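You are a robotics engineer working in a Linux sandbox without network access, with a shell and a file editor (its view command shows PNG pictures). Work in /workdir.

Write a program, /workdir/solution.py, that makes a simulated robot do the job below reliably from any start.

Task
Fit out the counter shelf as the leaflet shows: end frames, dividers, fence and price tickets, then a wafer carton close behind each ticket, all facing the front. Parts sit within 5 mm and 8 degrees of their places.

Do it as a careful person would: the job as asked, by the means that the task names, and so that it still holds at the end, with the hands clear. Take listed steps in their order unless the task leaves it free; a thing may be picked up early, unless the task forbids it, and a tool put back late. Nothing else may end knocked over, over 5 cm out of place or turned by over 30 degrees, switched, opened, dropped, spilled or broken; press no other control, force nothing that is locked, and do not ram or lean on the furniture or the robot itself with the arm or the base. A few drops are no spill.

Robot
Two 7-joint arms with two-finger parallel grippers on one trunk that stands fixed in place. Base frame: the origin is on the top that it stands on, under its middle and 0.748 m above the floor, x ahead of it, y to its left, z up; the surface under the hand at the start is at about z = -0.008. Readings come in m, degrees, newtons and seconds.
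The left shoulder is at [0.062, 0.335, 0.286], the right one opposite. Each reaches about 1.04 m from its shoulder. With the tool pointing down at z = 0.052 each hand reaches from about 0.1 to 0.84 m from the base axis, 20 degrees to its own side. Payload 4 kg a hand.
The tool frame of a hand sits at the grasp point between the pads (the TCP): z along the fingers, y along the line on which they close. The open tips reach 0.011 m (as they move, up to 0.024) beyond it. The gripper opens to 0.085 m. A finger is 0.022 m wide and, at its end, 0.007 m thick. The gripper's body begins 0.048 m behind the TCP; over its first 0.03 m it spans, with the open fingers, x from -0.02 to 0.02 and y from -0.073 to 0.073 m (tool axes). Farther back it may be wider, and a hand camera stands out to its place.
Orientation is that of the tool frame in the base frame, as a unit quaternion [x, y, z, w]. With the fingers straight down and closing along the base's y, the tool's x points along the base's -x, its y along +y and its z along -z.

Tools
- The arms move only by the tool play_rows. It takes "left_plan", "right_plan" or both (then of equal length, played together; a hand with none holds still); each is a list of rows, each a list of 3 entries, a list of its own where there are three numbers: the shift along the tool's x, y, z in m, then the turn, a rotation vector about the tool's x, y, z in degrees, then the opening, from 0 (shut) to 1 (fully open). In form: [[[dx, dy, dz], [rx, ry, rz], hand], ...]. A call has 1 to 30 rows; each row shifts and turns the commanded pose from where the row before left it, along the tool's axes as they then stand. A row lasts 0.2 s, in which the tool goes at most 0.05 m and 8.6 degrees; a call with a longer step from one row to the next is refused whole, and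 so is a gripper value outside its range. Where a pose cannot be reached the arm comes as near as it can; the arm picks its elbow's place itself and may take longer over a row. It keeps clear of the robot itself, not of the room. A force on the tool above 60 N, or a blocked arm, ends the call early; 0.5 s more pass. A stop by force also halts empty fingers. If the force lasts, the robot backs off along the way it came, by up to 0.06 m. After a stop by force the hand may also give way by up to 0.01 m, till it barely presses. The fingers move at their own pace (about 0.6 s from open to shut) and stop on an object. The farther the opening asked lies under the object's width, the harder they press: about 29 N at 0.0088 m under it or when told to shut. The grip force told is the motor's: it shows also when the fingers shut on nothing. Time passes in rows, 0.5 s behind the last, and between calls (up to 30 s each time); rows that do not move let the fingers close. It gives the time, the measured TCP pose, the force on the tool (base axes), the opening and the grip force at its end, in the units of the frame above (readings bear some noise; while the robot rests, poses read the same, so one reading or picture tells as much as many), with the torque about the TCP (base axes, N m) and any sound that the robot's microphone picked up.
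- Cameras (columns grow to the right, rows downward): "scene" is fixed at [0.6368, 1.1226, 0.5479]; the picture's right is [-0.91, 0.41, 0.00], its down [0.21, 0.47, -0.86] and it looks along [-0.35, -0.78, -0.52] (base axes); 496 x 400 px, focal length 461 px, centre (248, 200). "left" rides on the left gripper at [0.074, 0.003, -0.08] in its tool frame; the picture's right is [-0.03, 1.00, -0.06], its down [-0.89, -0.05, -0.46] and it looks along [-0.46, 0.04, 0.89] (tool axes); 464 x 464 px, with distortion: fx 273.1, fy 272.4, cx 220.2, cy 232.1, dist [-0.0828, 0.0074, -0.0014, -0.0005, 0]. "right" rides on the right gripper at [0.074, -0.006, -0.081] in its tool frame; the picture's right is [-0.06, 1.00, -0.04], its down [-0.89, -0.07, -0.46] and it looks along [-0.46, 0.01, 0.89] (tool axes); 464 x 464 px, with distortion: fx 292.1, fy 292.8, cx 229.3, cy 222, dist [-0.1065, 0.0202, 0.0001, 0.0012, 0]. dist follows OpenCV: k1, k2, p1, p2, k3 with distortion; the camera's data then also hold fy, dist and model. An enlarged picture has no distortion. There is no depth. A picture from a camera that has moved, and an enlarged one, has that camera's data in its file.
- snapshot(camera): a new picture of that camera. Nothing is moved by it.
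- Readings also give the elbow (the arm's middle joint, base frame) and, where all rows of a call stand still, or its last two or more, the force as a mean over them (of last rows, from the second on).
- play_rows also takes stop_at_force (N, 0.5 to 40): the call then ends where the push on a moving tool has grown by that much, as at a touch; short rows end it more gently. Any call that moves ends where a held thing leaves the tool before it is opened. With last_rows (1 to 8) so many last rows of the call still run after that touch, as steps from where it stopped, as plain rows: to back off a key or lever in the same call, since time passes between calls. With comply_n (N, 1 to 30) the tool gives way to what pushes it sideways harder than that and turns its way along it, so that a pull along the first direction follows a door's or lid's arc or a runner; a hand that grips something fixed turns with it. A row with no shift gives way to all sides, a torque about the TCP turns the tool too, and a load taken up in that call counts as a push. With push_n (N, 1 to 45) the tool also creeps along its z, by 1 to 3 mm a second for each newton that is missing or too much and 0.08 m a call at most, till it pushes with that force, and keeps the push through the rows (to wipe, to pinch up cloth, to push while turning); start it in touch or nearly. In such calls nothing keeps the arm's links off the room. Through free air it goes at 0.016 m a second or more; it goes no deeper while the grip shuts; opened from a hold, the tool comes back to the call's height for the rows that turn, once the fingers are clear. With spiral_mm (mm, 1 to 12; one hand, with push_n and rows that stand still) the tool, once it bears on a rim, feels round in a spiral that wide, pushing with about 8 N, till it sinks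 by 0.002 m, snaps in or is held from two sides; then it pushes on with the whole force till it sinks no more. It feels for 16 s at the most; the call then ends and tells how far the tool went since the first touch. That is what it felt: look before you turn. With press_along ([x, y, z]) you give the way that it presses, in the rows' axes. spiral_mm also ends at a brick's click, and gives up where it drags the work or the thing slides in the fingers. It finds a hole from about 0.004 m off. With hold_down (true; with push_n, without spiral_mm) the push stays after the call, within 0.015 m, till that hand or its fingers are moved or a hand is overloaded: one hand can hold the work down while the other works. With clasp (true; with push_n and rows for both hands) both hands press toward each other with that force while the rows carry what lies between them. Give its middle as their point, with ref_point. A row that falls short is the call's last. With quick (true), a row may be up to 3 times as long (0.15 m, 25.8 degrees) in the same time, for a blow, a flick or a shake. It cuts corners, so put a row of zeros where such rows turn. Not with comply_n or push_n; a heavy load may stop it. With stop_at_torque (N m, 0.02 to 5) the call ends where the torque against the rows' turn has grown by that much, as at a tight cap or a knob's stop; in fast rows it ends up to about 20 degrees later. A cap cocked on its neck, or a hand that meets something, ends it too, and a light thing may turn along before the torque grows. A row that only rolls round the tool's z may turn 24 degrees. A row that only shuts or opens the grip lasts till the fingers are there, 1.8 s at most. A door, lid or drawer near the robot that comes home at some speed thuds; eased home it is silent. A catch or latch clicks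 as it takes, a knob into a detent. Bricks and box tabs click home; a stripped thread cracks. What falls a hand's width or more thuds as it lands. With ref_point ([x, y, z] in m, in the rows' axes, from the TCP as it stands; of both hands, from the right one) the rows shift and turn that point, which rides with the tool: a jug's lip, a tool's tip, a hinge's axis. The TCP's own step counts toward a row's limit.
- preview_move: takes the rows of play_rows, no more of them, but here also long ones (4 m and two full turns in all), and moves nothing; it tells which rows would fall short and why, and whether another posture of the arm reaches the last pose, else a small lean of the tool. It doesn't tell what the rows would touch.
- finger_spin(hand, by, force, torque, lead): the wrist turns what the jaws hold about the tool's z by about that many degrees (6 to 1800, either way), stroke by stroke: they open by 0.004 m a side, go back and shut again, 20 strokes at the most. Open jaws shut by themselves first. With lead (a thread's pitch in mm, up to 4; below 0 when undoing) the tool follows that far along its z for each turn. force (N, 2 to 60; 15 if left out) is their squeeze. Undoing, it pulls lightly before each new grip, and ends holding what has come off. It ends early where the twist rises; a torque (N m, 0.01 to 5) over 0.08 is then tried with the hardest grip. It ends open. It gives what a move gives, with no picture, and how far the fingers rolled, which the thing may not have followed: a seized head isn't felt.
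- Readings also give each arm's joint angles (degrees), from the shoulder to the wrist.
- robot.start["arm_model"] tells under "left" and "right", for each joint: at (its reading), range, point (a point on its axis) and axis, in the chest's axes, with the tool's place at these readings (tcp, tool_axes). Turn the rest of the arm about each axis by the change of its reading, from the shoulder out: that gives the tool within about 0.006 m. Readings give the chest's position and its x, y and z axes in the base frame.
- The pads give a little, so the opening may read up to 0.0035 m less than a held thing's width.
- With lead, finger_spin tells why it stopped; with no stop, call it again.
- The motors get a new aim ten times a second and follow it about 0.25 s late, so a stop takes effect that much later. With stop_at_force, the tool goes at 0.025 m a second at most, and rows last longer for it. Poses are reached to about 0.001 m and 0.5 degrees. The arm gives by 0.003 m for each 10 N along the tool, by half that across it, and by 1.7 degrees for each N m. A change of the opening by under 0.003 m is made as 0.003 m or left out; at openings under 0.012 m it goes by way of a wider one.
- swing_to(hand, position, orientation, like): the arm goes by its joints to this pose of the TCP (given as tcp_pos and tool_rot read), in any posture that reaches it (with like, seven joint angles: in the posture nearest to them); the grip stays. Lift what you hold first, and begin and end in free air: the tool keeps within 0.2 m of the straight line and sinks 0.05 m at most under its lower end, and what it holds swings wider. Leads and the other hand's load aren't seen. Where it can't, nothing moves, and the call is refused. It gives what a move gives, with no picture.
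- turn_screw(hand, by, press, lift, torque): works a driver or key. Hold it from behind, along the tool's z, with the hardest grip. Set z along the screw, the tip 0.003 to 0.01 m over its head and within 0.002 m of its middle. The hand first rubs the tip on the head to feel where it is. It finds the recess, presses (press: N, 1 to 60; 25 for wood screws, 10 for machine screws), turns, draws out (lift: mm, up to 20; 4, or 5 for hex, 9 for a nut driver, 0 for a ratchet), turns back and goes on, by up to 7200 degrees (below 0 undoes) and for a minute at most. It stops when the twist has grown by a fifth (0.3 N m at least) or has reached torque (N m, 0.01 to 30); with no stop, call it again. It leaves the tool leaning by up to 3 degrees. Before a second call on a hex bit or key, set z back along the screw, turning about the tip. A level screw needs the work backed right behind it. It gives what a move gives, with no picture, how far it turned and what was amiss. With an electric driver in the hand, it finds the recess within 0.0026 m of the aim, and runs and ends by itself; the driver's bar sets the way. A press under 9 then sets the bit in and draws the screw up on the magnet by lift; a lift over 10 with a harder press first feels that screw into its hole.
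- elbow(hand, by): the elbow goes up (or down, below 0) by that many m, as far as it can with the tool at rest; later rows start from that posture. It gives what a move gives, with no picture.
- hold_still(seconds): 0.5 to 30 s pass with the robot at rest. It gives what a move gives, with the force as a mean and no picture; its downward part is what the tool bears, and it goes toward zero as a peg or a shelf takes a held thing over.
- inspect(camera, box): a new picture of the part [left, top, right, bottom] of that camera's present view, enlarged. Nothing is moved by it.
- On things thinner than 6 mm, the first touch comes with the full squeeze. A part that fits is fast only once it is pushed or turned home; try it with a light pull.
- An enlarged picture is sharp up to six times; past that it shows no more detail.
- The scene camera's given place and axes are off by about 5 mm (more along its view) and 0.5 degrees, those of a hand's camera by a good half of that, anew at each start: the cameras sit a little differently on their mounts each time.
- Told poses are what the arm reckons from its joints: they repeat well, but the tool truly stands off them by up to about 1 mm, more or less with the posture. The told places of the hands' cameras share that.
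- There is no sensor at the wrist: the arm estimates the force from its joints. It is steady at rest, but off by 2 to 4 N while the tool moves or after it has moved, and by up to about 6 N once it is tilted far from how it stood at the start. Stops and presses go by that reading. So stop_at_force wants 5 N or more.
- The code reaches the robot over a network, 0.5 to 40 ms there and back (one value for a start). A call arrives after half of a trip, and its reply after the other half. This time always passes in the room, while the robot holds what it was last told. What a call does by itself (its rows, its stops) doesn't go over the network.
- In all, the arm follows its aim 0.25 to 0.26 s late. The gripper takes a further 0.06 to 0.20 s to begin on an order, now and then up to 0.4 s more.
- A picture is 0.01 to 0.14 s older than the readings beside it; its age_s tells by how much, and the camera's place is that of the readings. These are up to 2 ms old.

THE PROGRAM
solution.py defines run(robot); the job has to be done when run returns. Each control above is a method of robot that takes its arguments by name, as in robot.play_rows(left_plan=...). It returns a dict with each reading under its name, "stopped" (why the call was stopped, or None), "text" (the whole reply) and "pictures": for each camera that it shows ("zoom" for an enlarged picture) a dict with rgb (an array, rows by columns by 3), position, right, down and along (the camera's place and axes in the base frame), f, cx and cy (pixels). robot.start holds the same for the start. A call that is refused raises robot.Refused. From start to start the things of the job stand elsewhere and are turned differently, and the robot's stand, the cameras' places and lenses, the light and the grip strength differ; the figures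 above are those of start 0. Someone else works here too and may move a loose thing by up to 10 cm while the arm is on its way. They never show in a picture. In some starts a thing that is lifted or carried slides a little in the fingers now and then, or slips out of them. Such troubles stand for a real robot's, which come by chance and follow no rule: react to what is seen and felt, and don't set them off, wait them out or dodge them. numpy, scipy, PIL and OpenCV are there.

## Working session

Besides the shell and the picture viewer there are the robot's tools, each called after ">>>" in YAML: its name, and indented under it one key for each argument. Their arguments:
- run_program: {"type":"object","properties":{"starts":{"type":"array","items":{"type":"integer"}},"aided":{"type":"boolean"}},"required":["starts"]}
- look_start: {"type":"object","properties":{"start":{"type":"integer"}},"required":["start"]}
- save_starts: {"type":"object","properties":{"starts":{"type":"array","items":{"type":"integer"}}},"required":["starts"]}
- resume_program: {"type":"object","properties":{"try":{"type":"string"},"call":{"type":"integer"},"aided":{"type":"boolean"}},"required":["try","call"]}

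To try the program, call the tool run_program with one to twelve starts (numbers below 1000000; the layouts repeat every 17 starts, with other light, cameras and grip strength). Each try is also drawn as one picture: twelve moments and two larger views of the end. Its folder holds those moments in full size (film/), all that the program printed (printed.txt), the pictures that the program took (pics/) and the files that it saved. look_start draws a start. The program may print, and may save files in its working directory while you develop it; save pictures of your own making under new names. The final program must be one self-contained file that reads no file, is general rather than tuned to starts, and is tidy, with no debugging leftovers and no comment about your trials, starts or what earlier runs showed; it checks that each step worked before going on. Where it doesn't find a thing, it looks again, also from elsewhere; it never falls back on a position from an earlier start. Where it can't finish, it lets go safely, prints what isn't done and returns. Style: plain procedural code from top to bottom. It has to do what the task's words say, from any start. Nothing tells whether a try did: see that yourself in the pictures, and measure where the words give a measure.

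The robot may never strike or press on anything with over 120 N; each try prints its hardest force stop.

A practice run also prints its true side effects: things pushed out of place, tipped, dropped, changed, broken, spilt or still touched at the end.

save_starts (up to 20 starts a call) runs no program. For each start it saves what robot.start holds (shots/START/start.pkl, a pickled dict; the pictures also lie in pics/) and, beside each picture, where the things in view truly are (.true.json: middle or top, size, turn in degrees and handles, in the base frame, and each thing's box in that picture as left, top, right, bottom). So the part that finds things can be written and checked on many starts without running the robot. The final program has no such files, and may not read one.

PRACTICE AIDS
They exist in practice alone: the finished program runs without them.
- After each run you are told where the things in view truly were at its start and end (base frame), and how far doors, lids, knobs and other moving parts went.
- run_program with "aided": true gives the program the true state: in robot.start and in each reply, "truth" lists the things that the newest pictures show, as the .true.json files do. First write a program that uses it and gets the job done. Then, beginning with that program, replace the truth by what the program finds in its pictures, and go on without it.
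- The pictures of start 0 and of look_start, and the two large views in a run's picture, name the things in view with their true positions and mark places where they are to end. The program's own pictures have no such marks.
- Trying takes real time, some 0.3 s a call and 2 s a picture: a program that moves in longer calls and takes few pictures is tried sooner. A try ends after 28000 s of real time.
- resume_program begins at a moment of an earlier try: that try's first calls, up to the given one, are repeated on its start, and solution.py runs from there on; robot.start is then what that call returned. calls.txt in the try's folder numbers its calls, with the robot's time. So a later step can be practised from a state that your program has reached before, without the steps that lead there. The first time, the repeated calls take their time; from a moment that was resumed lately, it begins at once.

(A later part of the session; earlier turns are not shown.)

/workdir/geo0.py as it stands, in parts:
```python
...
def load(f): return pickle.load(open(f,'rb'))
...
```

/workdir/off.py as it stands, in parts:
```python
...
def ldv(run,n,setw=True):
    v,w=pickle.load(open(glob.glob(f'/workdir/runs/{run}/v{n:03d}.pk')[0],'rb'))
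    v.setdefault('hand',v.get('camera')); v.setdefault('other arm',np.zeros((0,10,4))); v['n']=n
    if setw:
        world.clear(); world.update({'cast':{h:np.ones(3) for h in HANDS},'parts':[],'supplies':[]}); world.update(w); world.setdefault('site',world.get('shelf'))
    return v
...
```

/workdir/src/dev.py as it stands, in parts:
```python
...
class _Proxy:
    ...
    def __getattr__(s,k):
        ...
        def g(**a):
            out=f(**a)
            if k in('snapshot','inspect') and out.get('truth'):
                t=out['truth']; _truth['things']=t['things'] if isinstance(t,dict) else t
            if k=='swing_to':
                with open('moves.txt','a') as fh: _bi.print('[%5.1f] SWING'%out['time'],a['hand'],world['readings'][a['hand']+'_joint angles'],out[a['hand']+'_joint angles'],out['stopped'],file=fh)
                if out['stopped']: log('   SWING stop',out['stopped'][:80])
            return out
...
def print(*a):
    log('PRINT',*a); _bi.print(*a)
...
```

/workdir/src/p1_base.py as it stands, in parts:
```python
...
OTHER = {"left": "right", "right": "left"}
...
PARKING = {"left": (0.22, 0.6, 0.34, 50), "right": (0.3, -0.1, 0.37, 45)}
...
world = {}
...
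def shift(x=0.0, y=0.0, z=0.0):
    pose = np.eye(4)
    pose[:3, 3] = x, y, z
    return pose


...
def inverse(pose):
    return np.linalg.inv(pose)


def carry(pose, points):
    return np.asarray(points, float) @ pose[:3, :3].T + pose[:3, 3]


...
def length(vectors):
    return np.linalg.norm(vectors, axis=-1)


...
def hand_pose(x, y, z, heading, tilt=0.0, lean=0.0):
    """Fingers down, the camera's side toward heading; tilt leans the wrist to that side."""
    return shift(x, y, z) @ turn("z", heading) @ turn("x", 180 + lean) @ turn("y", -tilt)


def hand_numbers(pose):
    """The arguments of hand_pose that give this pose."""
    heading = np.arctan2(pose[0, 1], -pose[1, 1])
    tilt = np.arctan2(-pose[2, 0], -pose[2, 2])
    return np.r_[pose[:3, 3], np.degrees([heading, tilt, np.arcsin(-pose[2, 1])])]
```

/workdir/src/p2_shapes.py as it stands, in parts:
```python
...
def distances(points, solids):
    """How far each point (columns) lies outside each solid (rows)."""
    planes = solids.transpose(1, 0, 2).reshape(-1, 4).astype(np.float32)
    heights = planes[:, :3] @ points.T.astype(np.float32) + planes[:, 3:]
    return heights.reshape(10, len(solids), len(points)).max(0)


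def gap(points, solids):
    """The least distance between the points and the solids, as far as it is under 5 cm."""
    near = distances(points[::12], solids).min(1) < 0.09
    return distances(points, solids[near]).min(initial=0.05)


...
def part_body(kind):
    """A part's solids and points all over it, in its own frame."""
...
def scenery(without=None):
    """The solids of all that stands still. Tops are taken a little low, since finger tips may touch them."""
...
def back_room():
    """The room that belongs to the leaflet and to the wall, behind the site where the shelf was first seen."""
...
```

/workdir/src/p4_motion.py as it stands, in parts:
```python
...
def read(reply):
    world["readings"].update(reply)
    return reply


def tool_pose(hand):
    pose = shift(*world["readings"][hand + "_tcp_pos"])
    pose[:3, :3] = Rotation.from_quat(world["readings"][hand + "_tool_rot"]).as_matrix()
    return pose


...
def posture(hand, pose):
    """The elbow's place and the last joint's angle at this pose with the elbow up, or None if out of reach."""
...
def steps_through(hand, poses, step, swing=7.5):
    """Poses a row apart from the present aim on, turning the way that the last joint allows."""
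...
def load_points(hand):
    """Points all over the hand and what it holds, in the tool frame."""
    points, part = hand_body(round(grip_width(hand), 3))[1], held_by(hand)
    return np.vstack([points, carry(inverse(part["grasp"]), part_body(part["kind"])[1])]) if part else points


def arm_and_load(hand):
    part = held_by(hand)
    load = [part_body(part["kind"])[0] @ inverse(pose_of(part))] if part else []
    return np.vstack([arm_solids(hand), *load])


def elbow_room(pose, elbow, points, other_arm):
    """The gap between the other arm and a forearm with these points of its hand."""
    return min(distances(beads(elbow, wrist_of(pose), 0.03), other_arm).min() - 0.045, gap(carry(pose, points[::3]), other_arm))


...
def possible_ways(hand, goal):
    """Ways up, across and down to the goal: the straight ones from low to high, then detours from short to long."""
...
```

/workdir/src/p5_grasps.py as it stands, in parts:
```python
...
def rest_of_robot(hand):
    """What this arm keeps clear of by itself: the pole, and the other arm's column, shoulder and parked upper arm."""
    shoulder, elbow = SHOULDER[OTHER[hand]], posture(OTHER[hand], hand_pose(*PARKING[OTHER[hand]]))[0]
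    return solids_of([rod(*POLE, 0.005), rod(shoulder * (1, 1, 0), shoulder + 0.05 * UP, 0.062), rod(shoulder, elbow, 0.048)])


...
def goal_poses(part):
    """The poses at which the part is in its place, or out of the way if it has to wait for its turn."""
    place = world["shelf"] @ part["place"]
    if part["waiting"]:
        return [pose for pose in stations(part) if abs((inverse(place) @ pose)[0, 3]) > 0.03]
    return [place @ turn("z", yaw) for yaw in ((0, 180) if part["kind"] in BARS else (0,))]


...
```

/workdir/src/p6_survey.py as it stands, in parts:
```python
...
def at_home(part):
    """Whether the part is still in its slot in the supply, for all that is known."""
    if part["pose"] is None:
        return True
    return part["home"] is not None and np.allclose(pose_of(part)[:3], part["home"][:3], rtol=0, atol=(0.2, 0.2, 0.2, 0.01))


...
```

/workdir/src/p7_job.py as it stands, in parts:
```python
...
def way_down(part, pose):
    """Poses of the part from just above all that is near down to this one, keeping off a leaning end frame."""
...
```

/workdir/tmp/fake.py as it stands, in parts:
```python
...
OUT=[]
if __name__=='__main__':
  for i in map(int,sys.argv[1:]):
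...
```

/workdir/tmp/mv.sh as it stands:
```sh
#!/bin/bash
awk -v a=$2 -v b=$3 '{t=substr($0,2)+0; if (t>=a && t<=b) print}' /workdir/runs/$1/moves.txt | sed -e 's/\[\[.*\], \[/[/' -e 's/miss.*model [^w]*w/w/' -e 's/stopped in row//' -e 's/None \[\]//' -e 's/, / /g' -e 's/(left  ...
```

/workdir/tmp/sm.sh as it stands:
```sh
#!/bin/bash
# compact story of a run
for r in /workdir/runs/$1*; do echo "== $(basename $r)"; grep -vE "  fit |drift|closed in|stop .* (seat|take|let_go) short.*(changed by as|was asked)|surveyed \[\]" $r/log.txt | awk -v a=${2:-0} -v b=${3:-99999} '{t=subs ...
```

```bash
cd /workdir; tmp/sm.sh 027_start202 480 760; tmp/mv.sh 027_start202 625 680; tail -n +1 runs/027_start202/refused.txt | head -3 | cut -c1-600; tmp/sm.sh 027_start208 700 860; tmp/sm.sh 027_start204 480 950;  tmp/sm.sh 027_start205 500 700
```

```text
== 027_start202
498v102 take purpleT ;(R 50 -20 0 d0.017 w0.0030);517v103 set_down purpleT R [-40 -55 8];538v111 take purpleT ;(L 47 36 1 d0.013 w0.0030);557v112 set_down purpleT L [119 -55 8];576v120 take greenT ;(R 51 -10 -0 d0.017 w0.0030);593v121 set_down greenT R [40 -55 8];615v129 take redT ;(L 50 0 -0 d0.017 w0.0030);641v130 set_down redT L [-119 -55 8];646v130 !the L hand has no clear way.;646v130 set_down redT L [-119 -55 8];646v130 !the L hand has no clear way.;646v130 set_down redT L [-119 -55 8];646v130 !the L hand has no clear way.;646v130 set_down redT L [-40 -55 8];646v130 !the L hand has no clear way.;646v130 set_down redT L [-119 -55 8];646v130 !the L hand has no clear way.;646v130 set_down redT L [-40 -55 8];646v130 !the L hand has no clear way.;646v130 set_down redT L [-119 -55 8];646v130 !the L hand has no clear way.;646v130 lay_aside redT L;665v130 stop L lay_aside the force on the tool changed by as muc;669v130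 take yellowT ;(L 50 -1 -0 d0.017 w0.0030);701v131 set_down yellowT L [-40 -55 8];726v139 slide 0;759v139 slid -0.0007;759v139 take fence ;
[633.8 v129] l [0.079 0.094 0.114 50.235 0.069 0.099]] w 0.0163 0.0 F [-1.7 -0.2 -0.4] 
[638.4 v130] l [[0.079 0.095 0.057 50.552 0.463 -0.217]] w 0.0163 0.0 F [-0.8 -1.2 0.7] 
[639.8 v130] l [0.08 0.095 0.057 50.311 0.36 0.042]] w 0.0032 16.7 F [-0.8 -1.3 0.9] 
[641.7 v130] l [[0.08 0.095 0.085 50.311 0.36 0.042]] w 0.0027 16.9 F [-1.6 -1.2 -0.6] 
[646.5 v130] l [[0.08 0.095 0.12 50.311 0.409 -0.061]] w 0.0027 17.4 F [-1.7 0.8 0.5] 
[662.8 v130] l [0.08 0.094 0.097 50.235 0.069 0.099]] w 0.0027 16.5 F [-0.2 1.3 1.6] 
[665.8 v130] l [[0.079 0.094 0.053 50.311 0.201 -0.159]] w 0.0032 17.8 F [-1.8 0.7 2.2]  11 : the force on the tool changed by as 
[666.9 v130] l [0.079 0.095 0.057 50.415 0.354 -0.213]] w 0.0128 0.1 F [-1.8 0.7 1.4] 
[669.4 v130] l [[0.079 0.095 0.094 50.415 0.354 -0.213]] w 0.0128 0.1 F [-0.2 0.4 -1.1] 
[673.0 v130] r [0.3 -0.1 0.37 45.0 -0.0 -0.0]] w 0.0128 0.0 F [-0.7 0.5 -1.2] 
[676.8 v130] l [[0.079 0.094 0.276 50.415 0.354 -0.213]] w 0.0128 0.1 F [-0.3 -0.8 -0.6] 
12 right 5 [[0.263, 0.307, 0.365, 30.243, -14.909, -0.34], [0.263, 0.307, 0.394, 30.243, -14.909, -0.34], [0.255, 0.275, 0.394, -60.0, -0.0, -0.0], [0.255, 0.275, 0.274, -60.0, -0.0, -0.0]] right hand would fall short: row 2, 3, 4, 5 (row 2: joint 4 at its end (1 is at the shoulder); short by 0.01 m and 28.0 degrees; another posture of the arm reaches the last pose)
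84 left 8 [[0.219, 0.599, 0.338, 50.055, 0.152, -0.055], [0.219, 0.599, 0.338, 50.055, 0.152, -0.055], [0.037, 0.554, 0.353, -6.164, -8.487, -14.35], [-0.127, 0.293, 0.331, 68.226, 9.345, -24.571], [0.124, 0.154, 0.354, 120.0, -0.0, -30.0], [0.124, 0.154, 0.236, 120.0, -0.0, -30.0]] left hand would fall short: row 6, 7, 8 (row 6: the arm would meet the robot's body; short by 0.02 m and 4.0 degrees; another posture of the arm reaches the last pose)
84 left 6 [[0.219, 0.599, 0.338, 50.055, 0.152, -0.055], [0.219, 0.599, 0.354, 50.055, 0.152, -0.055], [-0.116, 0.431, 0.249, -7.696, -29.537, -21.996], [0.032, 0.201, 0.304, 60.0, -45.0, -30.0], [0.032, 0.201, 0.235, 60.0, -45.0, -30.0]] left hand would fall short: row 5, 6 (row 5: the arm would meet the robot's body; short by 0.034 m and 10.0 degrees; another posture of the arm reaches the last pose)
== 027_start208
701v144 slide 0;724v144 slid 0.0006;724v144 take fence ;730v144 stop R rise out of reach;730v144 !the R hand did not arrive (out of reach).;730v144 examine fence ;733v144 stop R rise out of reach;733v144 !the R hand did not arrive (out of reach).;733v144 examine fence ;735v144 stop R rise out of reach;735v144 !the R hand did not arrive (out of reach).;735v144 examine fence ;738v144 stop R rise out of reach;738v144 !the R hand did not arrive (out of reach).;738v144 examine fence ;741v144 stop R rise out of reach;741v144 !the R hand did not arrive (out of reach).;741v144 examine fence ;744v144 stop R rise out of reach;744v144 !the R hand did not arrive (out of reach).;744v144 examine fence ;746v144 stop R rise out of reach;746v144 !the R hand did not arrive (out of reach).;746v144 take redC ;754v144 stop R rise out of reach;754v144 !the R hand did not arrive (out of reach).;754v144 examine redC ;772v147 take redC ;(L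 -153 0 -0 d0.028 w0.0296);798v148 set_down redC L [-116 2 30];826v160 take yellowC ;(L -139 0 0 d0.028 w0.0296);854v161 set_down yellowC L [-39 2 30];
== 027_start204
491v102 take purpleT ;(R -132 -0 -2 d0.017 w0.0029);514v103 set_down purpleT R [113 -52 8];540v111 take greenT ;(R 48 0 -1 d0.017 w0.0029);559v112 set_down greenT R [38 -52 8];582v120 take redT ;603v121 !it is not where it was.;603v121 examine redT ;626v124 take redT ;(L 48 -10 -0 d0.017 w0.0029);648v125 set_down redT L [-113 -52 8];671v133 take yellowT ;(L -133 10 0 d0.017 w0.0029);703v134 set_down yellowT L [-38 -52 8];724v142 slide 0;747v142 slid 0.0003;747v142 take fence ;(L 139 0 -1 d0.028 w0.0039);766v143 set_down fence L [0 -23 29];769v143 stop L travel the held thing left the tool;769v143 !the L hand did not arrive (the held thing left the tool;769v143 !SLIP;769v143 search_for fence ;796v149 examine fence ;816v152 take fence ;(L -41 0 0 d0.0 w0.0335);832v153 hand_over fence L [-182 53 192];851v156 take fence L;(R 166 8 -45 d0.028 w0.0039);869v157 set_down fence R [0 -23 29];896v165 take redC ;(L -135 0 -0 d0.028 w0.0290);927v166 set_down redC L [-113 2 29];
== 027_start205
(R 50 -0 1 d0.017 w0.0032);513v103 set_down purpleT R [125 -58 9];542v111 take greenT ;(L -130 20 -1 d0.017 w0.0032);579v112 set_down greenT L [42 -58 9];582v112 stop L travel the held thing left the tool;582v112 !the L hand did not arrive (the held thing left the tool;582v112 !SLIP;582v112 search_for greenT ;614v118 examine greenT ;627v121 take greenT ;(L -130 10 -1 d0.017 w0.0032);651v122 set_down greenT L [42 -58 9];674v130 take redT ;(L -130 20 -0 d0.017 w0.0032);695v131 set_down redT L [-125 -58 9];
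```

```bash
cd /workdir; awk '{t=substr($0,2)+0; if (t>=700 && t<=775) print}' runs/027_start208/moves.txt | grep " r " | sed -e 's/\[\[.*\], \[/[/' -e 's/, / /g' | cut -c1-230; tmp/sm.sh 027_start208 1000 1120; cat tmp/t2.py; head -50 tmp/fake.py
```

```text
[706.2 v144] r [0.376 0.294 0.218 -29.712 14.853 14.877]] miss [0. 0. 0.] q [57.7 48.2 4.3 52.6 -21.0 67.1 -76.9] model (-79 3) w 0.0464 0.0 F [-0.8 -0.9 1.1] None []
[712.2 v144] r [0.233 0.113 0.058 131.599 14.0 -0.0]] miss [ 1.3 -0.1 -0.3] q [66.4 46.3 -16.1 90.6 27.7 56.5 34.7] model (45 57) w 0.0464 0.0 F [-0.9 -0.7 2.2] None []
[713.2 v144] r [[0.233 0.113 0.048 131.599 14.0 -0.0]] miss [-0.1 -0.   0.3] q [66.4 47.2 -15.9 91.3 28.4 54.9 34.6] model (45 58) w 0.0464 0.0 F [-0.2 -1.2 -0.1] None []
[714.7 v144] r [[0.233 0.113 0.028 131.599 14.0 -0.0]] miss [ 0.2 -0.4 -0. ] q [66.6 49.2 -15.4 91.6 28.9 52.7 33.6] model (45 57) w 0.0464 0.0 F [0.5 -1.8 1.5] None []
[716.3 v144] r [0.233 0.113 0.028 131.442 13.822 0.193]] miss [ 0.2  0.5 -0.4] q [66.5 49.2 -15.4 91.4 28.9 52.8 33.7] model (45 58) w 0.0276 17.7 F [0.0 -2.3 1.7] None []
[721.5 v144] r [[0.173 0.181 0.028 131.559 13.781 0.102]] miss [-0.5  0.1  0.7] q [74.6 54.6 -16.4 78.4 26.7 61.2 30.4] model (41 59) w 0.0276 17.7 F [2.4 -1.1 1.2] None []
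[722.6 v144] r [0.174 0.181 0.028 131.448 13.926 0.146]] miss [0.  0.  0.1] q [74.6 54.6 -16.4 78.4 26.7 61.2 30.4] model (41 59) w 0.0384 0.1 F [2.0 -1.1 0.8] None []
[724.7 v144] r [[0.169 0.186 0.056 131.448 13.926 0.146]] miss [ 0.1 -0.2  0. ] q [74.9 52.7 -17.2 76.5 25.8 65.0 31.1] model (41 59) w 0.0384 0.1 F [0.8 -2.9 1.7] None []
[730.5 v144] r [[0.169 0.186 0.275 131.448 13.926 0.146]] miss [ 26.3  -0.1 105.2] q [74.1 44.7 -19.3 70.2 23.1 78.7 35.2] model (44 56) w 0.0384 0.0 F [-0.8 -2.4 0.3] out of reach []
[733.2 v144] r [[0.169 0.186 0.275 131.448 13.926 0.146]] miss [ 26.1   0.3 105.5] q [74.1 44.7 -19.3 70.1 23.1 78.7 35.2] model (44 56) w 0.0384 0.1 F [-1.0 -2.6 0.3] out of reach []
[735.9 v144] r [[0.169 0.186 0.275 131.448 13.926 0.146]] miss [ 26.1   0.3 105.5] q [74.1 44.7 -19.3 70.1 23.1 78.7 35.2] model (44 56) w 0.0384 0.1 F [-0.8 -2.4 0.2] out of reach []
[738.7 v144] r [[0.169 0.186 0.275 131.448 13.926 0.146]] miss [ 26.1   0.3 105.5] q [74.1 44.7 -19.3 70.1 23.1 78.7 35.2] model (44 56) w 0.0384 0.0 F [-1.0 -2.4 0.2] out of reach []
[741.4 v144] r [[0.169 0.186 0.275 131.448 13.926 0.146]] miss [ 26.1   0.3 105.5] q [74.1 44.7 -19.3 70.1 23.1 78.7 35.2] model (44 56) w 0.0384 0.0 F [-0.7 -2.4 0.3] out of reach []
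[744.1 v144] r [[0.169 0.186 0.275 131.448 13.926 0.146]] miss [ 26.2   0.2 105.4] q [74.1 44.7 -19.3 70.1 23.1 78.7 35.2] model (44 56) w 0.0384 0.1 F [-0.6 -2.6 0.4] out of reach []
[746.9 v144] r [[0.169 0.186 0.275 131.448 13.926 0.146]] miss [ 26.1   0.3 105.5] q [74.1 44.7 -19.3 70.1 23.1 78.7 35.2] model (44 56) w 0.0384 0.0 F [-0.6 -2.3 0.4] out of reach []
[754.1 v144] r [[0.169 0.186 0.275 131.448 13.926 0.146]] miss [ 26.1   0.3 105.5] q [74.1 44.7 -19.3 70.1 23.1 78.7 35.2] model (44 56) w 0.0384 0.1 F [-0.7 -2.5 0.2] out of reach []
[758.7 v144] r [0.3 -0.1 0.37 45.0 -0.0 -0.0]] miss [-0.5  1.1  3.6] q [37.6 2.7 -5.9 92.8 0.1 84.4 1.2] model (1 8) w 0.0384 0.0 F [0.8 -1.3 0.6] None []
== 027_start208
1028v203 examine fence ;1042v206 take fence ;1042v206 !no hand can get at it.;1042v206 examine fence ;1055v209 take fence ;1055v209 !no hand can get at it.;1055v209 examine fence ;1069v212 take fence ;1069v212 !no hand can get at it.;1069v212 examine fence ;1081v215 take fence ;1081v215 !no hand can get at it.;1081v215 examine fence ;1094v218 take fence ;1094v218 !no hand can get at it.;1094v218 examine fence ;1106v221 take fence ;1106v221 !no hand can get at it.;1106v221 examine fence ;1119v224 take fence ;1119v224 !no hand can get at it.;
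exec(open('/workdir/off.py').read())
ldv(sys.argv[1],int(sys.argv[2])); p=[p for p in world['parts'] if not stands_upright(p['pose'])][0] if len(sys.argv)<4 else world['parts'][int(sys.argv[3])]; p['failures']=[]
P=p['pose']; print(name_of(p),(inverse(world['shelf'])@middle_of(p['kind'],P))[:3].round(3))
G=grasps_of(p['kind']); A=awkwardness(p,P,G); on=routes(p)[2]; print('finite',np.isfinite(A).sum(1)); S=scenery(p); rows=[]
for g in G:
    T=P@g['tool']
    if -T[2,2]>0.5: rows.append((round(1000*gap(carry(T,hand_body(g['opening'])[1]),S),1),round(1000*g['width']),g['depth'],(1000*g['handle'][:3,3]).round().tolist(),hand_numbers(T)[3:].round().tolist(),A[:,g['number']].round(1).tolist(),[np.isfinite(on[i,g['number']]) or exchange(p,h,g,on) is not None for i,h in enumerate(HANDS) if np.isfinite(A[i,g['number']])]))
for r in sorted(rows,reverse=True)[:14]: print(*r)
exec(open('/workdir/off.py').read())
sys.path.insert(0,'/workdir/tmp'); from lay import things,layout
class Fake:
    class Refused(Exception): pass
    def __init__(s,i):
        s.start=pickle.load(open(f'/workdir/shots/{i}/start.pkl','rb')); s.r={k:v for k,v in s.start.items() if k!='pictures'}; s.r['text']=''; s.r['stopped']=None
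        s.T={};s.M={}
        for h in HANDS:
            T=shift(*s.r[h+'_tcp_pos']);T[:3,:3]=Rotation.from_quat(s.r[h+'_tool_rot']).as_matrix(); s.T[h]=T; p=s.start['pictures'][h]
            C=np.eye(4); C[:3]=np.column_stack([p[k] for k in('right','down','along','position')]); s.M[h]=inverse(T)@C
    def play_rows(s,**k):
        for h in HANDS:
            for d,r,o in k.get(h+'_plan',[]):
                assert length(d)<=0.05 and length(r)<=8.6,(d,r)
                s.T[h]=s.T[h]@nudge([*d,*np.radians(r)]); s.r[h+'_grip_width']=max(o*0.085,0.003); s.r['time']+=0.2
                s.r[h+'_tcp_pos']=s.T[h][:3,3].tolist(); s.r[h+'_tool_rot']=Rotation.from_matrix(s.T[h][:3,:3]).as_quat(); a=posture(h,s.T[h])
                if a: s.r[h+'_elbow']=a[0]; s.r[h+'_joint angles']=[0]*6+[a[1]*(1 if h=='right' else -1)]
        s.r['time']+=0.5; return dict(s.r)
    def swing_to(s,hand,position,orientation,like):
        if length(s.T[hand][:3,3]-position)>0.02: OUT.append('SWING')
        s.T[hand]=hand_pose(*PARKING[hand]); s.play_rows(**{hand+'_plan':[[[0,0,0],[0,0,0],s.r[hand+'_grip_width']/0.085]]}); s.r[hand+'_joint angles']=like; return dict(s.r)
    def hold_still(s,seconds): s.r['time']+=seconds; return dict(s.r)
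    def preview_move(s,**k):
        assert len(list(k.values())[0])<=30
        return {'text':''}
    def snapshot(s,camera):
        C=s.T[camera]@s.M[camera]; return {'pictures':{camera:dict(s.start['pictures'][camera],**dict(zip(('right','down','along','position'),C[:3].T)))}}
    def inspect(s,camera,box): return {'pictures':{'zoom':s.snapshot(camera)['pictures'][camera]}}
NM={'red':'raspberry','yellow':'honey','green':'pandan','purple':'taro'}
def setup(i):
    global TRUE
    for f in (part_body,grasps_of): f.cache_clear()
    s,z,O,a,c,b,T=layout(i); begin(Fake(i)); world.update(scale=s,counter=z); TRUE={}
    SH=shift(*O,z)@turn('z',np.degrees(a))
    slots=[shift(*c,z+0.004)@turn('z',np.degrees(b))@scaled(x,y) for x in(-.045,.045) for y in(-.0975,-.1425)]
    for t in T:
        for k in SIZE:
            if k in t['name']:
                col=next((c for c in COLOURS if c in t['name'] or NM[c] in t['name']),'dark'); P=shift(*t['centre'][:2],z+0.004)@turn('z',t['yaw'])
                TRUE.setdefault((k,col),[]).append(P); slots=[S for S in slots if length((S-P)[:3,3])>0.02]
    for col in COLOURS:
        if ('ticket',col) not in TRUE: TRUE['ticket',col]=[slots.pop()@turn('z',180*chance.integers(2))]
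    return SH
def detect(part,views,middle,upright): return TRUE[part['kind'],part['colour']].pop() if part['pose'] is None else part['pose']
SEEN=[]
def polish(part,pose,views,leeway,pivot=None,rounds=5):
    sn=np.mean([edge_profiles(part,pose,v,scenery(part),np.array([0,0.0002]))[3] for v in views]); SEEN.append(int(sn*10)); return pose,1.0,1.0
def print_misfit(part,pose,views): return float(not np.allclose(pose,pose_of(part)))
def is_gripped(h,g): return True
def follow_shelf(v,h): return 0
```

```bash
cd /workdir; cat > tmp/w1.py <<'E'
exec(open('/workdir/off.py').read())
import collections
def sethand(h,nums,w=None):
    P=hand_pose(*nums); r=world['readings']; r[h+'_tcp_pos']=P[:3,3]; r[h+'_tool_rot']=Rotation.from_matrix(P[:3,:3]).as_quat(); a=posture(h,P)
    if a: r[h+'_elbow']=a[0]; r[h+'_joint angles']=[0]*6+[a[1]*(1 if h=='right' else -1)]
    if w is not None: r[h+'_grip_width']=w
def why(hand,poses,solids,other_arm):
    points,start=load_points(hand),tool_pose(hand)
    tight=min(0.001,*(gap(carry(pose,points),solids)-0.001 for pose in (start,poses[-1])))
    all_solids,reached=np.vstack([solids,back_room()]),None
    for pose in steps_through(hand,poses,step=0.015):
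        arm=posture(hand,pose); where='S' if np.allclose(pose[:2],start[:2],atol=1e-5) else 'G' if np.allclose(pose[:2],poses[-1][:2],atol=1e-5) else 'm' 
        if where=='m': where='s' if length((pose-start)[:2,3])<0.04 else 'g' if length((pose-poses[-1])[:2,3])<0.04 else 'm'
        if reached and (arm is None or abs(arm[1]-reached[1])>60): return where+' posture'
        reached=arm; ne=where in 'SG'
        if gap(carry(pose,points),solids if ne else all_solids)<(tight if ne else 0.018): return where+' gap%d'%distances(carry(pose,points),all_solids).min(1).argmin()
        fe=min(length((pose-end)[:2,3]) for end in (start,poses[-1]))
        if arm and elbow_room(pose,arm[0],points,other_arm)<min(0.005+fe/3,0.035): return where+' arm'
    return 'ok'
def report(h,goal):
    S,O=scenery(),arm_and_load(OTHER[h]); print(collections.Counter(why(h,p,S,O) for p in possible_ways(h,goal)).most_common(12))
if __name__=='__main__':
    ldv('027_start202',130); p=world['parts'][7]; sethand('left',[0.08,0.095,0.057,50.311,0.36,0.042],0.003); p.update(hand='left',grasp=inverse(p['pose'])@tool_pose('left'))
    sethand('left',[0.08,0.095,0.085,50.311,0.36,0.042]); goal=way_down(p,goal_poses(p)[0])[0]@p['grasp']; print(hand_numbers(goal),posture('left',goal),posture('left',tool_pose('left'))); report('left',goal)
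    print([(round(z,2),posture('left',shift(z=z)@tool_pose('left')) is not None) for z in np.arange(0,0.3,0.03)])
    part_body.cache_clear(); ldv('027_start208',144); sethand('left',PARKING['left']); sethand('right',[0.169,0.186,0.056,131.448,13.926,0.146],0.038)
    for p in world['parts']:
        if p['supply']=='insert' and p['home'] is not None:
            if at_home(p): p['pose']=shift(-0.06,0.068)@p['pose']
            p['home']=shift(-0.06,0.068)@p['home']
    report('right',hand_pose(*PARKING['right']))
E
python3 tmp/w1.py; grep "^144" runs/027_start208/refused.txt | head -5 | cut -c1-500;  grep -c "^144" runs/027_start208/refused.txt; grep "^130" runs/027_start202/refused.txt | head -3 | cut -c1-500;  grep -c "^130" runs/027_start202/refused.txt
```

```text
[   0.3284    0.4876    0.1133 -132.6394    0.2912   -0.0566] (array([0.1771, 0.3983, 0.6844]), np.float64(-162.70472477713653)) (array([0.0712, 0.2073, 0.6884]), np.float64(134.316863865962))
[('m posture', 110), ('m gap36', 45), ('ok', 23), ('m gap90', 19), ('m gap10', 16), ('m arm', 12), ('m gap5', 10), ('m gap72', 5), ('m gap89', 5), ('m gap35', 4), ('s gap72', 4), ('s gap4', 3)]
[(np.float64(0.0), True), (np.float64(0.03), True), (np.float64(0.06), True), (np.float64(0.09), True), (np.float64(0.12), True), (np.float64(0.15), True), (np.float64(0.18), True), (np.float64(0.21), True), (np.float64(0.24), True), (np.float64(0.27), True)]
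[('s gap1', 250), ('m gap95', 97), ('ok', 41), ('s gap91', 30), ('m gap92', 11), ('s arm', 11), ('m gap91', 10), ('S posture', 2), ('m gap5', 2), ('m gap94', 2), ('m arm', 1)]
144 right 5 [[0.169, 0.186, 0.056, 131.455, 13.776, 0.089], [0.169, 0.186, 0.196, 131.455, 13.776, 0.089], [0.3, -0.1, 0.37, 45.0, -0.0, -0.0], [0.3, -0.1, 0.37, 45.0, -0.0, -0.0]] right hand would fall short: row 1 (row 1: the arm would meet the other arm; short by 0.032 m and 0.0 degrees; another posture of the arm reaches the last pose)
144 right 5 [[0.169, 0.186, 0.056, 131.455, 13.776, 0.089], [0.169, 0.186, 0.216, 131.455, 13.776, 0.089], [0.3, -0.1, 0.37, 45.0, -0.0, -0.0], [0.3, -0.1, 0.37, 45.0, -0.0, -0.0]] right hand would fall short: row 1 (row 1: the arm would meet the other arm; short by 0.051 m and 0.0 degrees; another posture of the arm reaches the last pose)
144 right 5 [[0.169, 0.186, 0.056, 131.455, 13.776, 0.089], [0.169, 0.186, 0.214, 131.455, 13.776, 0.089], [0.285, 0.005, 0.307, 100.62, 6.947, 0.025], [0.3, -0.1, 0.37, 45.0, -0.0, -0.0], [0.3, -0.1, 0.37, 45.0, -0.0, -0.0]] right hand would fall short: row 1 (row 1: the arm would meet the other arm; short by 0.049 m and 0.0 degrees; another posture of the arm reaches the last pose)
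144 right 5 [[0.169, 0.186, 0.056, 131.455, 13.776, 0.089], [0.169, 0.186, 0.223, 131.455, 13.776, 0.089], [0.299, 0.012, 0.324, 76.778, 7.733, 0.031], [0.3, -0.1, 0.37, 45.0, -0.0, -0.0], [0.3, -0.1, 0.37, 45.0, -0.0, -0.0]] right hand would fall short: row 1 (row 1: the arm would meet the other arm; short by 0.059 m and 0.0 degrees; another posture of the arm reaches the last pose)
144 right 5 [[0.169, 0.186, 0.056, 131.455, 13.776, 0.089], [0.169, 0.186, 0.233, 131.455, 13.776, 0.089], [0.282, -0.002, 0.327, 42.75, 6.539, 0.012], [0.3, -0.1, 0.374, 45.0, -0.0, -0.0], [0.3, -0.1, 0.37, 45.0, -0.0, -0.0]] right hand would fall short: row 1 (row 1: the arm would meet the other arm; short by 0.068 m and 0.0 degrees; another posture of the arm reaches the last pose)
130
130 left 8 [[0.08, 0.095, 0.085, 50.311, 0.409, -0.061], [0.08, 0.095, 0.16, 50.311, 0.409, -0.061], [0.188, 0.239, 0.24, -19.645, 3.926, -0.035], [0.329, 0.488, 0.23, -132.716, -0.0, -0.0], [0.329, 0.488, 0.113, -132.716, -0.0, -0.0], [0.329, 0.488, 0.061, -132.716, -0.0, -0.0]] left hand would fall short: row 4, 5, 6, 7, 8 (row 4: joint 1, 3 at its end (1 is at the shoulder); short by 0.044 m and 17.0 degrees; another posture of the arm reaches the last pose)
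130 left 9 [[0.08, 0.095, 0.085, 50.311, 0.409, -0.061], [0.08, 0.095, 0.116, 50.311, 0.409, -0.061], [0.272, 0.137, 0.26, -1.262, 5.238, -0.042], [0.267, 0.283, 0.263, -76.54, 2.518, -0.025], [0.329, 0.488, 0.183, -132.716, -0.0, -0.0], [0.329, 0.488, 0.113, -132.716, -0.0, -0.0], [0.329, 0.488, 0.061, -132.716, -0.0, -0.0]] left hand would fall short: row 6, 7, 8, 9 (row 6: joint 1, 3 at its end (1 is at the shoulder); short by 0.116 m and 28.0 degrees; another posture of the arm reaches the l
130 left 8 [[0.08, 0.095, 0.085, 50.311, 0.409, -0.061], [0.08, 0.095, 0.128, 50.311, 0.409, -0.061], [0.279, 0.329, 0.328, -5.455, 5.846, -0.028], [0.329, 0.488, 0.288, -132.716, -0.0, -0.0], [0.329, 0.488, 0.113, -132.716, -0.0, -0.0], [0.329, 0.488, 0.061, -132.716, -0.0, -0.0]] left hand would fall short: row 3, 4, 5, 6, 7, 8 (row 3: joint 1, 3 at its end (1 is at the shoulder); short by 0.098 m and 15.0 degrees; another posture of the arm reaches the last pose)
80
```

```bash
cd /workdir; awk '{t=substr($0,2)+0; if (t>=615 && t<=712) print}' runs/027_start202/moves.txt | grep " l " | sed -e 's/, / /g' -e 's/miss[^q]*q/q/' -e 's/ w 0.*//' | awk '{print substr($0,1,14), substr($0,length($0)>210?length($0)-195:15)}'; python3 -c "
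import pickle
s=pickle.load(open('shots/0/start.pkl','rb'))
for h in ('left','right'):
    m=s['arm_model'][h]; J=m['joints'] if isinstance(m,dict) and 'joints' in m else m
    print([j['range'] for j in J])"
```

```text
[622.6 v129] l  [[0.06 0.449 0.222 90.008 15.001 -14.999] [0.06 0.449 0.222 90.008 15.001 -14.999]] q [-52.4 -10.1 52.4 134.0 -2.9 70.5 16.3] model (-27 63)
[633.8 v129] l .026 -15.159] [-0.185 0.325 0.213 -128.002 6.456 -8.235] [0.079 0.094 0.155 50.235 0.069 0.099] [0.079 0.094 0.114 50.235 0.069 0.099]] q [-145.0 -18.3 124.1 140.5 28.8 32.4 -164.4] model (135 89)
[638.4 v130] l  [[0.079 0.095 0.057 50.552 0.463 -0.217]] q [-117.8 -24.7 158.5 144.9 36.7 14.3 -168.0] model (134 50)
[639.8 v130] l  [[0.08 0.095 0.057 50.311 0.36 0.042] [0.08 0.095 0.057 50.311 0.36 0.042]] q [-117.8 -24.7 158.5 145.0 36.7 14.3 -168.0] model (134 50)
[641.7 v130] l  [[0.08 0.095 0.085 50.311 0.36 0.042]] q [-127.2 -19.5 147.3 143.3 27.8 22.1 -160.3] model (135 58)
[646.5 v130] l  [[0.08 0.095 0.12 50.311 0.409 -0.061]] q [-137.1 -12.6 137.7 140.5 16.1 30.8 -148.7] model (134 46)
[662.8 v130] l  [[0.08 0.095 0.12 50.311 0.512 -0.013] [0.08 0.094 0.097 50.235 0.069 0.099] [0.08 0.094 0.097 50.235 0.069 0.099]] q [-129.6 -17.3 144.3 142.4 24.2 25.0 -157.3] model (136 55)
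[665.8 v130] l  [[0.079 0.094 0.053 50.311 0.201 -0.159]] q [-116.5 -24.5 159.6 145.0 35.9 14.2 -167.5] model (135 48)
[666.9 v130] l  [[0.079 0.095 0.057 50.415 0.354 -0.213] [0.079 0.095 0.057 50.415 0.354 -0.213]] q [-116.5 -24.5 159.7 145.0 35.9 14.2 -167.5] model (135 47)
[669.4 v130] l  [[0.079 0.095 0.094 50.415 0.354 -0.213]] q [-128.1 -17.7 146.1 142.6 24.4 24.2 -157.3] model (136 54)
[676.8 v130] l  [[0.079 0.094 0.276 50.415 0.354 -0.213]] q [-145.9 12.7 143.6 120.8 -8.1 69.2 -117.4] model (136 86)
[687.6 v130] l  [[0.22 0.6 0.34 50.055 0.201 -0.159] [0.22 0.6 0.34 50.055 0.201 -0.159]] q [-37.0 -0.2 22.8 100.6 0.0 79.3 9.8] model (-9 5)
[693.4 v130] l .055 -0.256 0.007] [0.27 0.344 0.236 60.129 -1.46 -0.2] [0.109 0.06 0.172 50.514 0.038 -0.588] [0.109 0.06 0.115 50.514 0.038 -0.588]] q [-56.6 -24.8 -117.8 132.3 -35.2 40.5 -86.2] model (130 140)
[698.0 v131] l  [[0.11 0.06 0.058 50.36 -0.115 -0.063]] q [-67.9 -32.8 -130.8 135.8 -50.0 31.6 -72.6] model (132 139)
[699.1 v131] l  [[0.109 0.06 0.058 50.158 -0.616 -0.035] [0.109 0.06 0.058 50.158 -0.616 -0.035]] q [-67.9 -32.8 -130.8 135.9 -50.1 31.5 -72.6] model (132 139)
[701.0 v131] l  [[0.109 0.06 0.086 50.31 -0.567 -0.14]] q [-63.1 -28.7 -125.4 134.0 -40.8 35.8 -81.0] model (131 139)
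[711.8 v131] l 0.158 -0.616 -0.035] [0.12 0.16 0.23 10.975 16.42 -0.027] [0.281 0.436 0.219 -132.716 -0.0 -0.0] [0.281 0.436 0.113 -132.716 -0.0 -0.0]] q [-72.2 79.5 -115.3 136.9 64.2 98.8 63.8] model (-159 486)Traceback (most recent call last):
  File "<string>", line 6, in <module>
    print([j['range'] for j in J])
           ~^^^^^^^^^
TypeError: string indices must be integers, not 'str'
```

```bash
cd /workdir; grep -l "\.elbow(" src/*.py src/old/* runs/*/solution.py | head -5; python3 - <<'E'
import pickle,glob,re,numpy as np
s=pickle.load(open('shots/0/start.pkl','rb'))
for h in ('left','right'):
    m=s['arm_model'][h]; print(h,list(m.keys())); J=m['joints']
    for k,j in J.items(): print(k,j)
for r in sorted(glob.glob('runs/02[37]_*')):
    out=[]
    for l in open(r+'/moves.txt'):
        m=re.match(r'\[ *([\d.]+) v\d+\] (.) .* q (\[.*?\]) model \((-?\d+), (\d+)\)',l)
        if m and int(m[5])>200: out.append('%d%s:%d'%(float(m[1]),m[2],int(m[5])))
    print(r[5:],len(out),*out[:12],'refused',len(open(r+'/refused.txt').readlines()) if glob.glob(r+'/refused.txt') else 0)
E
```

```text
left ['at', 'range', 'point', 'axis', 'slides', 'tcp', 'tool_axes']Traceback (most recent call last):
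  File "<stdin>", line 4, in <module>
KeyError: 'joints'
```

```bash
cd /workdir; python3 - <<'E'
import pickle,glob,re,numpy as np
s=pickle.load(open('shots/0/start.pkl','rb'))
for h in ('left','right'):
    m=s['arm_model'][h]; print(h,m['range'],m['at'],m['axis'][:3],m['point'][:2])
for r in sorted(glob.glob('runs/02[37]_*')):
    out=[]
    for l in open(r+'/moves.txt'):
        m=re.match(r'\[ *([\d.]+) v\d+\] (.) .* q (\[.*?\]) model \((-?\d+), (\d+)\)',l)
        if m and int(m[5])>200: out.append('%d%s:%d'%(float(m[1]),m[2],int(m[5])))
    print(r[5:],len(out),*out[:12],'refused',len(open(r+'/refused.txt').readlines()) if glob.glob(r+'/refused.txt') else 0)
E
```

```text
left [[-175.0, 175.0], [-126.0, 126.0], [-175.0, 175.0], [2.0, 145.0], [-175.0, 175.0], [-117.0, 117.0], [-175.0, 175.0]] [22.65, 13.95, 54.49, 89.32, -11.45, 82.69, -147.47] [[0.0, 0.0, -1.0], [0.3851, 0.9229, 0.0], [0.2224, -0.0928, 0.9705]] [[0.06, 0.33, -0.1283], [0.0621, 0.335, 0.0]]
right [[-175.0, 175.0], [-126.0, 126.0], [-175.0, 175.0], [2.0, 145.0], [-175.0, 175.0], [-117.0, 117.0], [-175.0, 175.0]] [49.52, 24.61, 0.12, 75.83, -0.05, 79.49, 130.61] [[0.0, 0.0, 1.0], [-0.7606, 0.6492, 0.0], [-0.2704, -0.3168, -0.9092]] [[0.06, -0.33, -0.1283], [0.0641, -0.3335, 0.0]]
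023_start0 5 637l:415 645l:416 649l:421 650l:421 653l:416 refused 0
023_start18 1 1434l:278 refused 0
023_start23 4 528r:213 533r:212 534r:212 537r:212 refused 0
023_start27 1 1025l:300 refused 0
023_start30 0 refused 10
023_start31 0 refused 0
027_start200 6 628l:275 634l:271 637l:278 639l:277 641l:272 644l:207 refused 0
027_start201 0 refused 0
027_start202 6 711l:486 719l:487 722l:488 723l:489 726l:487 732l:254 refused 100
027_start203 1 78r:239 refused 9
027_start204 14 658l:334 664l:332 667l:335 668l:335 671l:334 1049l:225 1054l:224 1055l:224 1056l:224 1057l:224 1058l:225 1059l:225 refused 0
027_start205 1 551l:233 refused 1
027_start206 9 627l:239 632l:219 633l:219 635l:222 694l:258 700l:257 703l:262 704l:261 707l:259 refused 0
027_start207 5 590l:283 610l:219 614l:207 616l:207 618l:211 refused 17
027_start208 0 refused 130
```

```bash
cd /workdir; python3 - <<'E'
import glob,re,numpy as np
for r in sorted(glob.glob('runs/02[3457]_*')):
    best=(-9,)
    for l in open(r+'/moves.txt'):
        m=re.match(r'\[ *([\d.]+) v\d+\] r .* q (\[.*?\]) model',l)
        if m:
            q=np.radians(eval(m[2])); e=np.array([.06,-.33])+.4208*np.sin(q[1])*np.array([np.cos(q[0]),np.sin(q[0])]); best=max(best,(round((e[0]-e[1])/2**.5,3),m[1],m[2]))
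    print(r[5:],*best)
E
grep -h "the arm\|blocked" runs/025_start107/log.txt | head -3 | cut -c1-200
```

```text
023_start0 0.391 881.8 [26.3, 58.7, -29.3, 47.7, -20.6, 69.0, 85.4]
023_start18 0.367 1407.4 [31.4, 66.6, -28.7, 25.8, -18.0, 80.8, 79.9]
023_start23 0.393 356.7 [16.3, 35.6, -59.6, 70.4, 14.1, 60.4, 57.6]
023_start27 0.335 491.7 [26.5, 26.2, -42.2, 82.4, 8.2, 89.9, 142.0]
023_start30 0.3 968.3 [39.6, 36.9, -10.5, 57.4, -14.8, 85.7, -44.7]
023_start31 0.273 4.7 [56.1, 2.2, 13.5, 92.8, -0.6, 84.9, 2.4]
024_start100 0.343 664.2 [34.1, 57.9, -58.3, 59.9, 35.8, 37.7, 104.0]
024_start101 0.366 267.7 [31.1, 63.3, -41.3, 36.2, -13.0, 67.2, 34.8]
024_start102 0.4 260.3 [25.7, 63.6, -44.4, 39.6, -11.3, 67.5, 37.2]
024_start103 0.476 299.9 [12.1, 61.1, -64.1, 63.2, 4.4, 54.8, 30.2]
024_start104 0.511 411.4 [-1.0, 51.1, -70.7, 110.8, -51.1, -4.4, 14.9]
024_start105 0.324 645.4 [32.6, 32.3, -35.4, 104.1, -26.7, 10.3, -32.1]
025_start106 0.401 2224.8 [11.9, 32.9, -50.6, 85.1, -5.6, 73.8, 94.2]
025_start107 0.496 1769.8 [0.7, 48.6, -76.4, 113.6, -36.6, -8.3, 15.2]
025_start108 0.464 672.5 [3.0, 41.9, -58.6, 101.7, -9.9, 26.0, 46.7]
025_start109 0.346 1412.0 [15.3, 19.8, -21.3, 86.3, -6.8, 81.3, 115.8]
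027_start200 0.331 464.5 [17.6, 16.5, -23.9, 98.7, -22.0, 77.2, 116.2]
027_start201 0.325 72.3 [23.7, 18.7, -50.1, 89.3, 3.1, 68.2, 138.1]
027_start202 0.362 841.8 [31.5, 61.0, -26.5, 41.1, -21.9, 70.6, 82.6]
027_start203 0.365 942.3 [30.6, 58.2, -27.8, 46.6, -21.9, 68.0, 83.0]
027_start204 0.365 482.5 [15.1, 25.2, -36.6, 90.7, -8.5, 87.9, 130.1]
027_start205 0.384 914.3 [25.7, 50.8, -22.9, 63.0, -30.0, 63.5, 93.4]
027_start206 0.36 507.1 [21.3, 30.0, -49.3, 78.3, 12.7, 93.0, 140.4]
027_start207 0.334 474.1 [24.5, 23.4, -18.7, 83.1, -14.1, 77.0, 143.7]
027_start208 0.373 983.6 [16.4, 29.0, -48.4, 117.0, -37.9, 5.5, 72.9]
[1803.7 v238]    stop right lay_aside short [  -1.4   -1.3 -121.1] F [5.8, -7.1, 0.8] stopped in row 26 (right hand): the arm was blocked (upper arm on some
<run_path>.Trouble: the right hand was stopped (stopped in row 26 (right hand): the arm was blocked (upper arm on something outside); the commanded pose is now the measured one)
```

```bash
cd /workdir; cat > tmp/w2.py <<'E'
__name__='x'; exec(open('/workdir/tmp/w1.py').read())
ldv('027_start208',144); sethand('left',PARKING['left']); sethand('right',[0.169,0.186,0.056,131.448,13.926,0.146],0.038)
for z in np.arange(0,0.22,0.02):
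    P=shift(z=z)@tool_pose('right'); a=posture('right',P); pts=load_points('right'); O=arm_and_load('left')
    d=distances(carry(P,pts),O).min(0)
    print(round(P[2,3],3),round(elbow_room(P,a[0],pts,O),3),round(elbow_room(P,a[0],pts,rest_of_robot('right')),3),pts[d.argmin()].round(3))
E
python3 tmp/w2.py; grep -h " l " runs/027_start208/moves.txt | awk '{t=substr($0,2)+0; if (t>=690 && t<=725) print}' | sed -e 's/.*q \[/[/' | cut -c1-80; grep SWING runs/027_start208/moves.txt | awk '{t=substr($0,2)+0; if (t>=690 && t<=725) print}'; cat runs/02[37]_*/refused.txt | sed -e 's/.*(row [0-9]*: //' -e 's/; short.*//' | sort | uniq -c | sort -rn | head
```

```text
0.056 0.011 -0.002 [ 0.038  0.    -0.35 ]
0.076 0.011 -0.002 [ 0.038  0.    -0.35 ]
0.096 0.011 -0.002 [ 0.038  0.    -0.35 ]
0.116 0.011 -0.002 [ 0.038  0.    -0.35 ]
0.136 0.011 -0.002 [ 0.038  0.    -0.35 ]
0.156 0.011 -0.002 [ 0.038  0.    -0.35 ]
0.176 0.011 -0.002 [ 0.038  0.    -0.35 ]
0.196 0.01 -0.002 [ 0.098  0.    -0.115]
0.216 0.01 -0.002 [ 0.098  0.    -0.115]
0.236 0.01 -0.002 [ 0.098  0.    -0.115]
0.256 0.01 -0.001 [ 0.098  0.    -0.115]
[-24.2, 36.4, 0.6, 99.1, -1.6, 65.0, -1.0] model (1, 4) w 0.0029 38.5 F [1.0, -1
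[-24.0, 41.5, 0.7, 101.5, -1.8, 56.9, -0.9] model (1, 3) w 0.0029 38.3 F [-0.1, 
[-24.0, 41.6, 0.7, 101.6, -1.8, 56.8, -0.8] model (1, 4) w 0.0127 0.1 F [0.4, 0.
[-24.0, 39.0, 0.9, 97.7, -1.7, 63.2, -0.9] model (2, 4) w 0.0127 0.0 F [-0.9, 0.
[-44.6, 0.4, 15.1, 99.9, -0.2, 79.9, 9.8] model (-9, 4) w 0.0127 0.0 F [-1.2, -1
    166 the arm would meet the other arm
     80 joint 1, 3 at its end (1 is at the shoulder)
     12 the arm would meet the robot's body
      9 joint 4 at its end (1 is at the shoulder)
```

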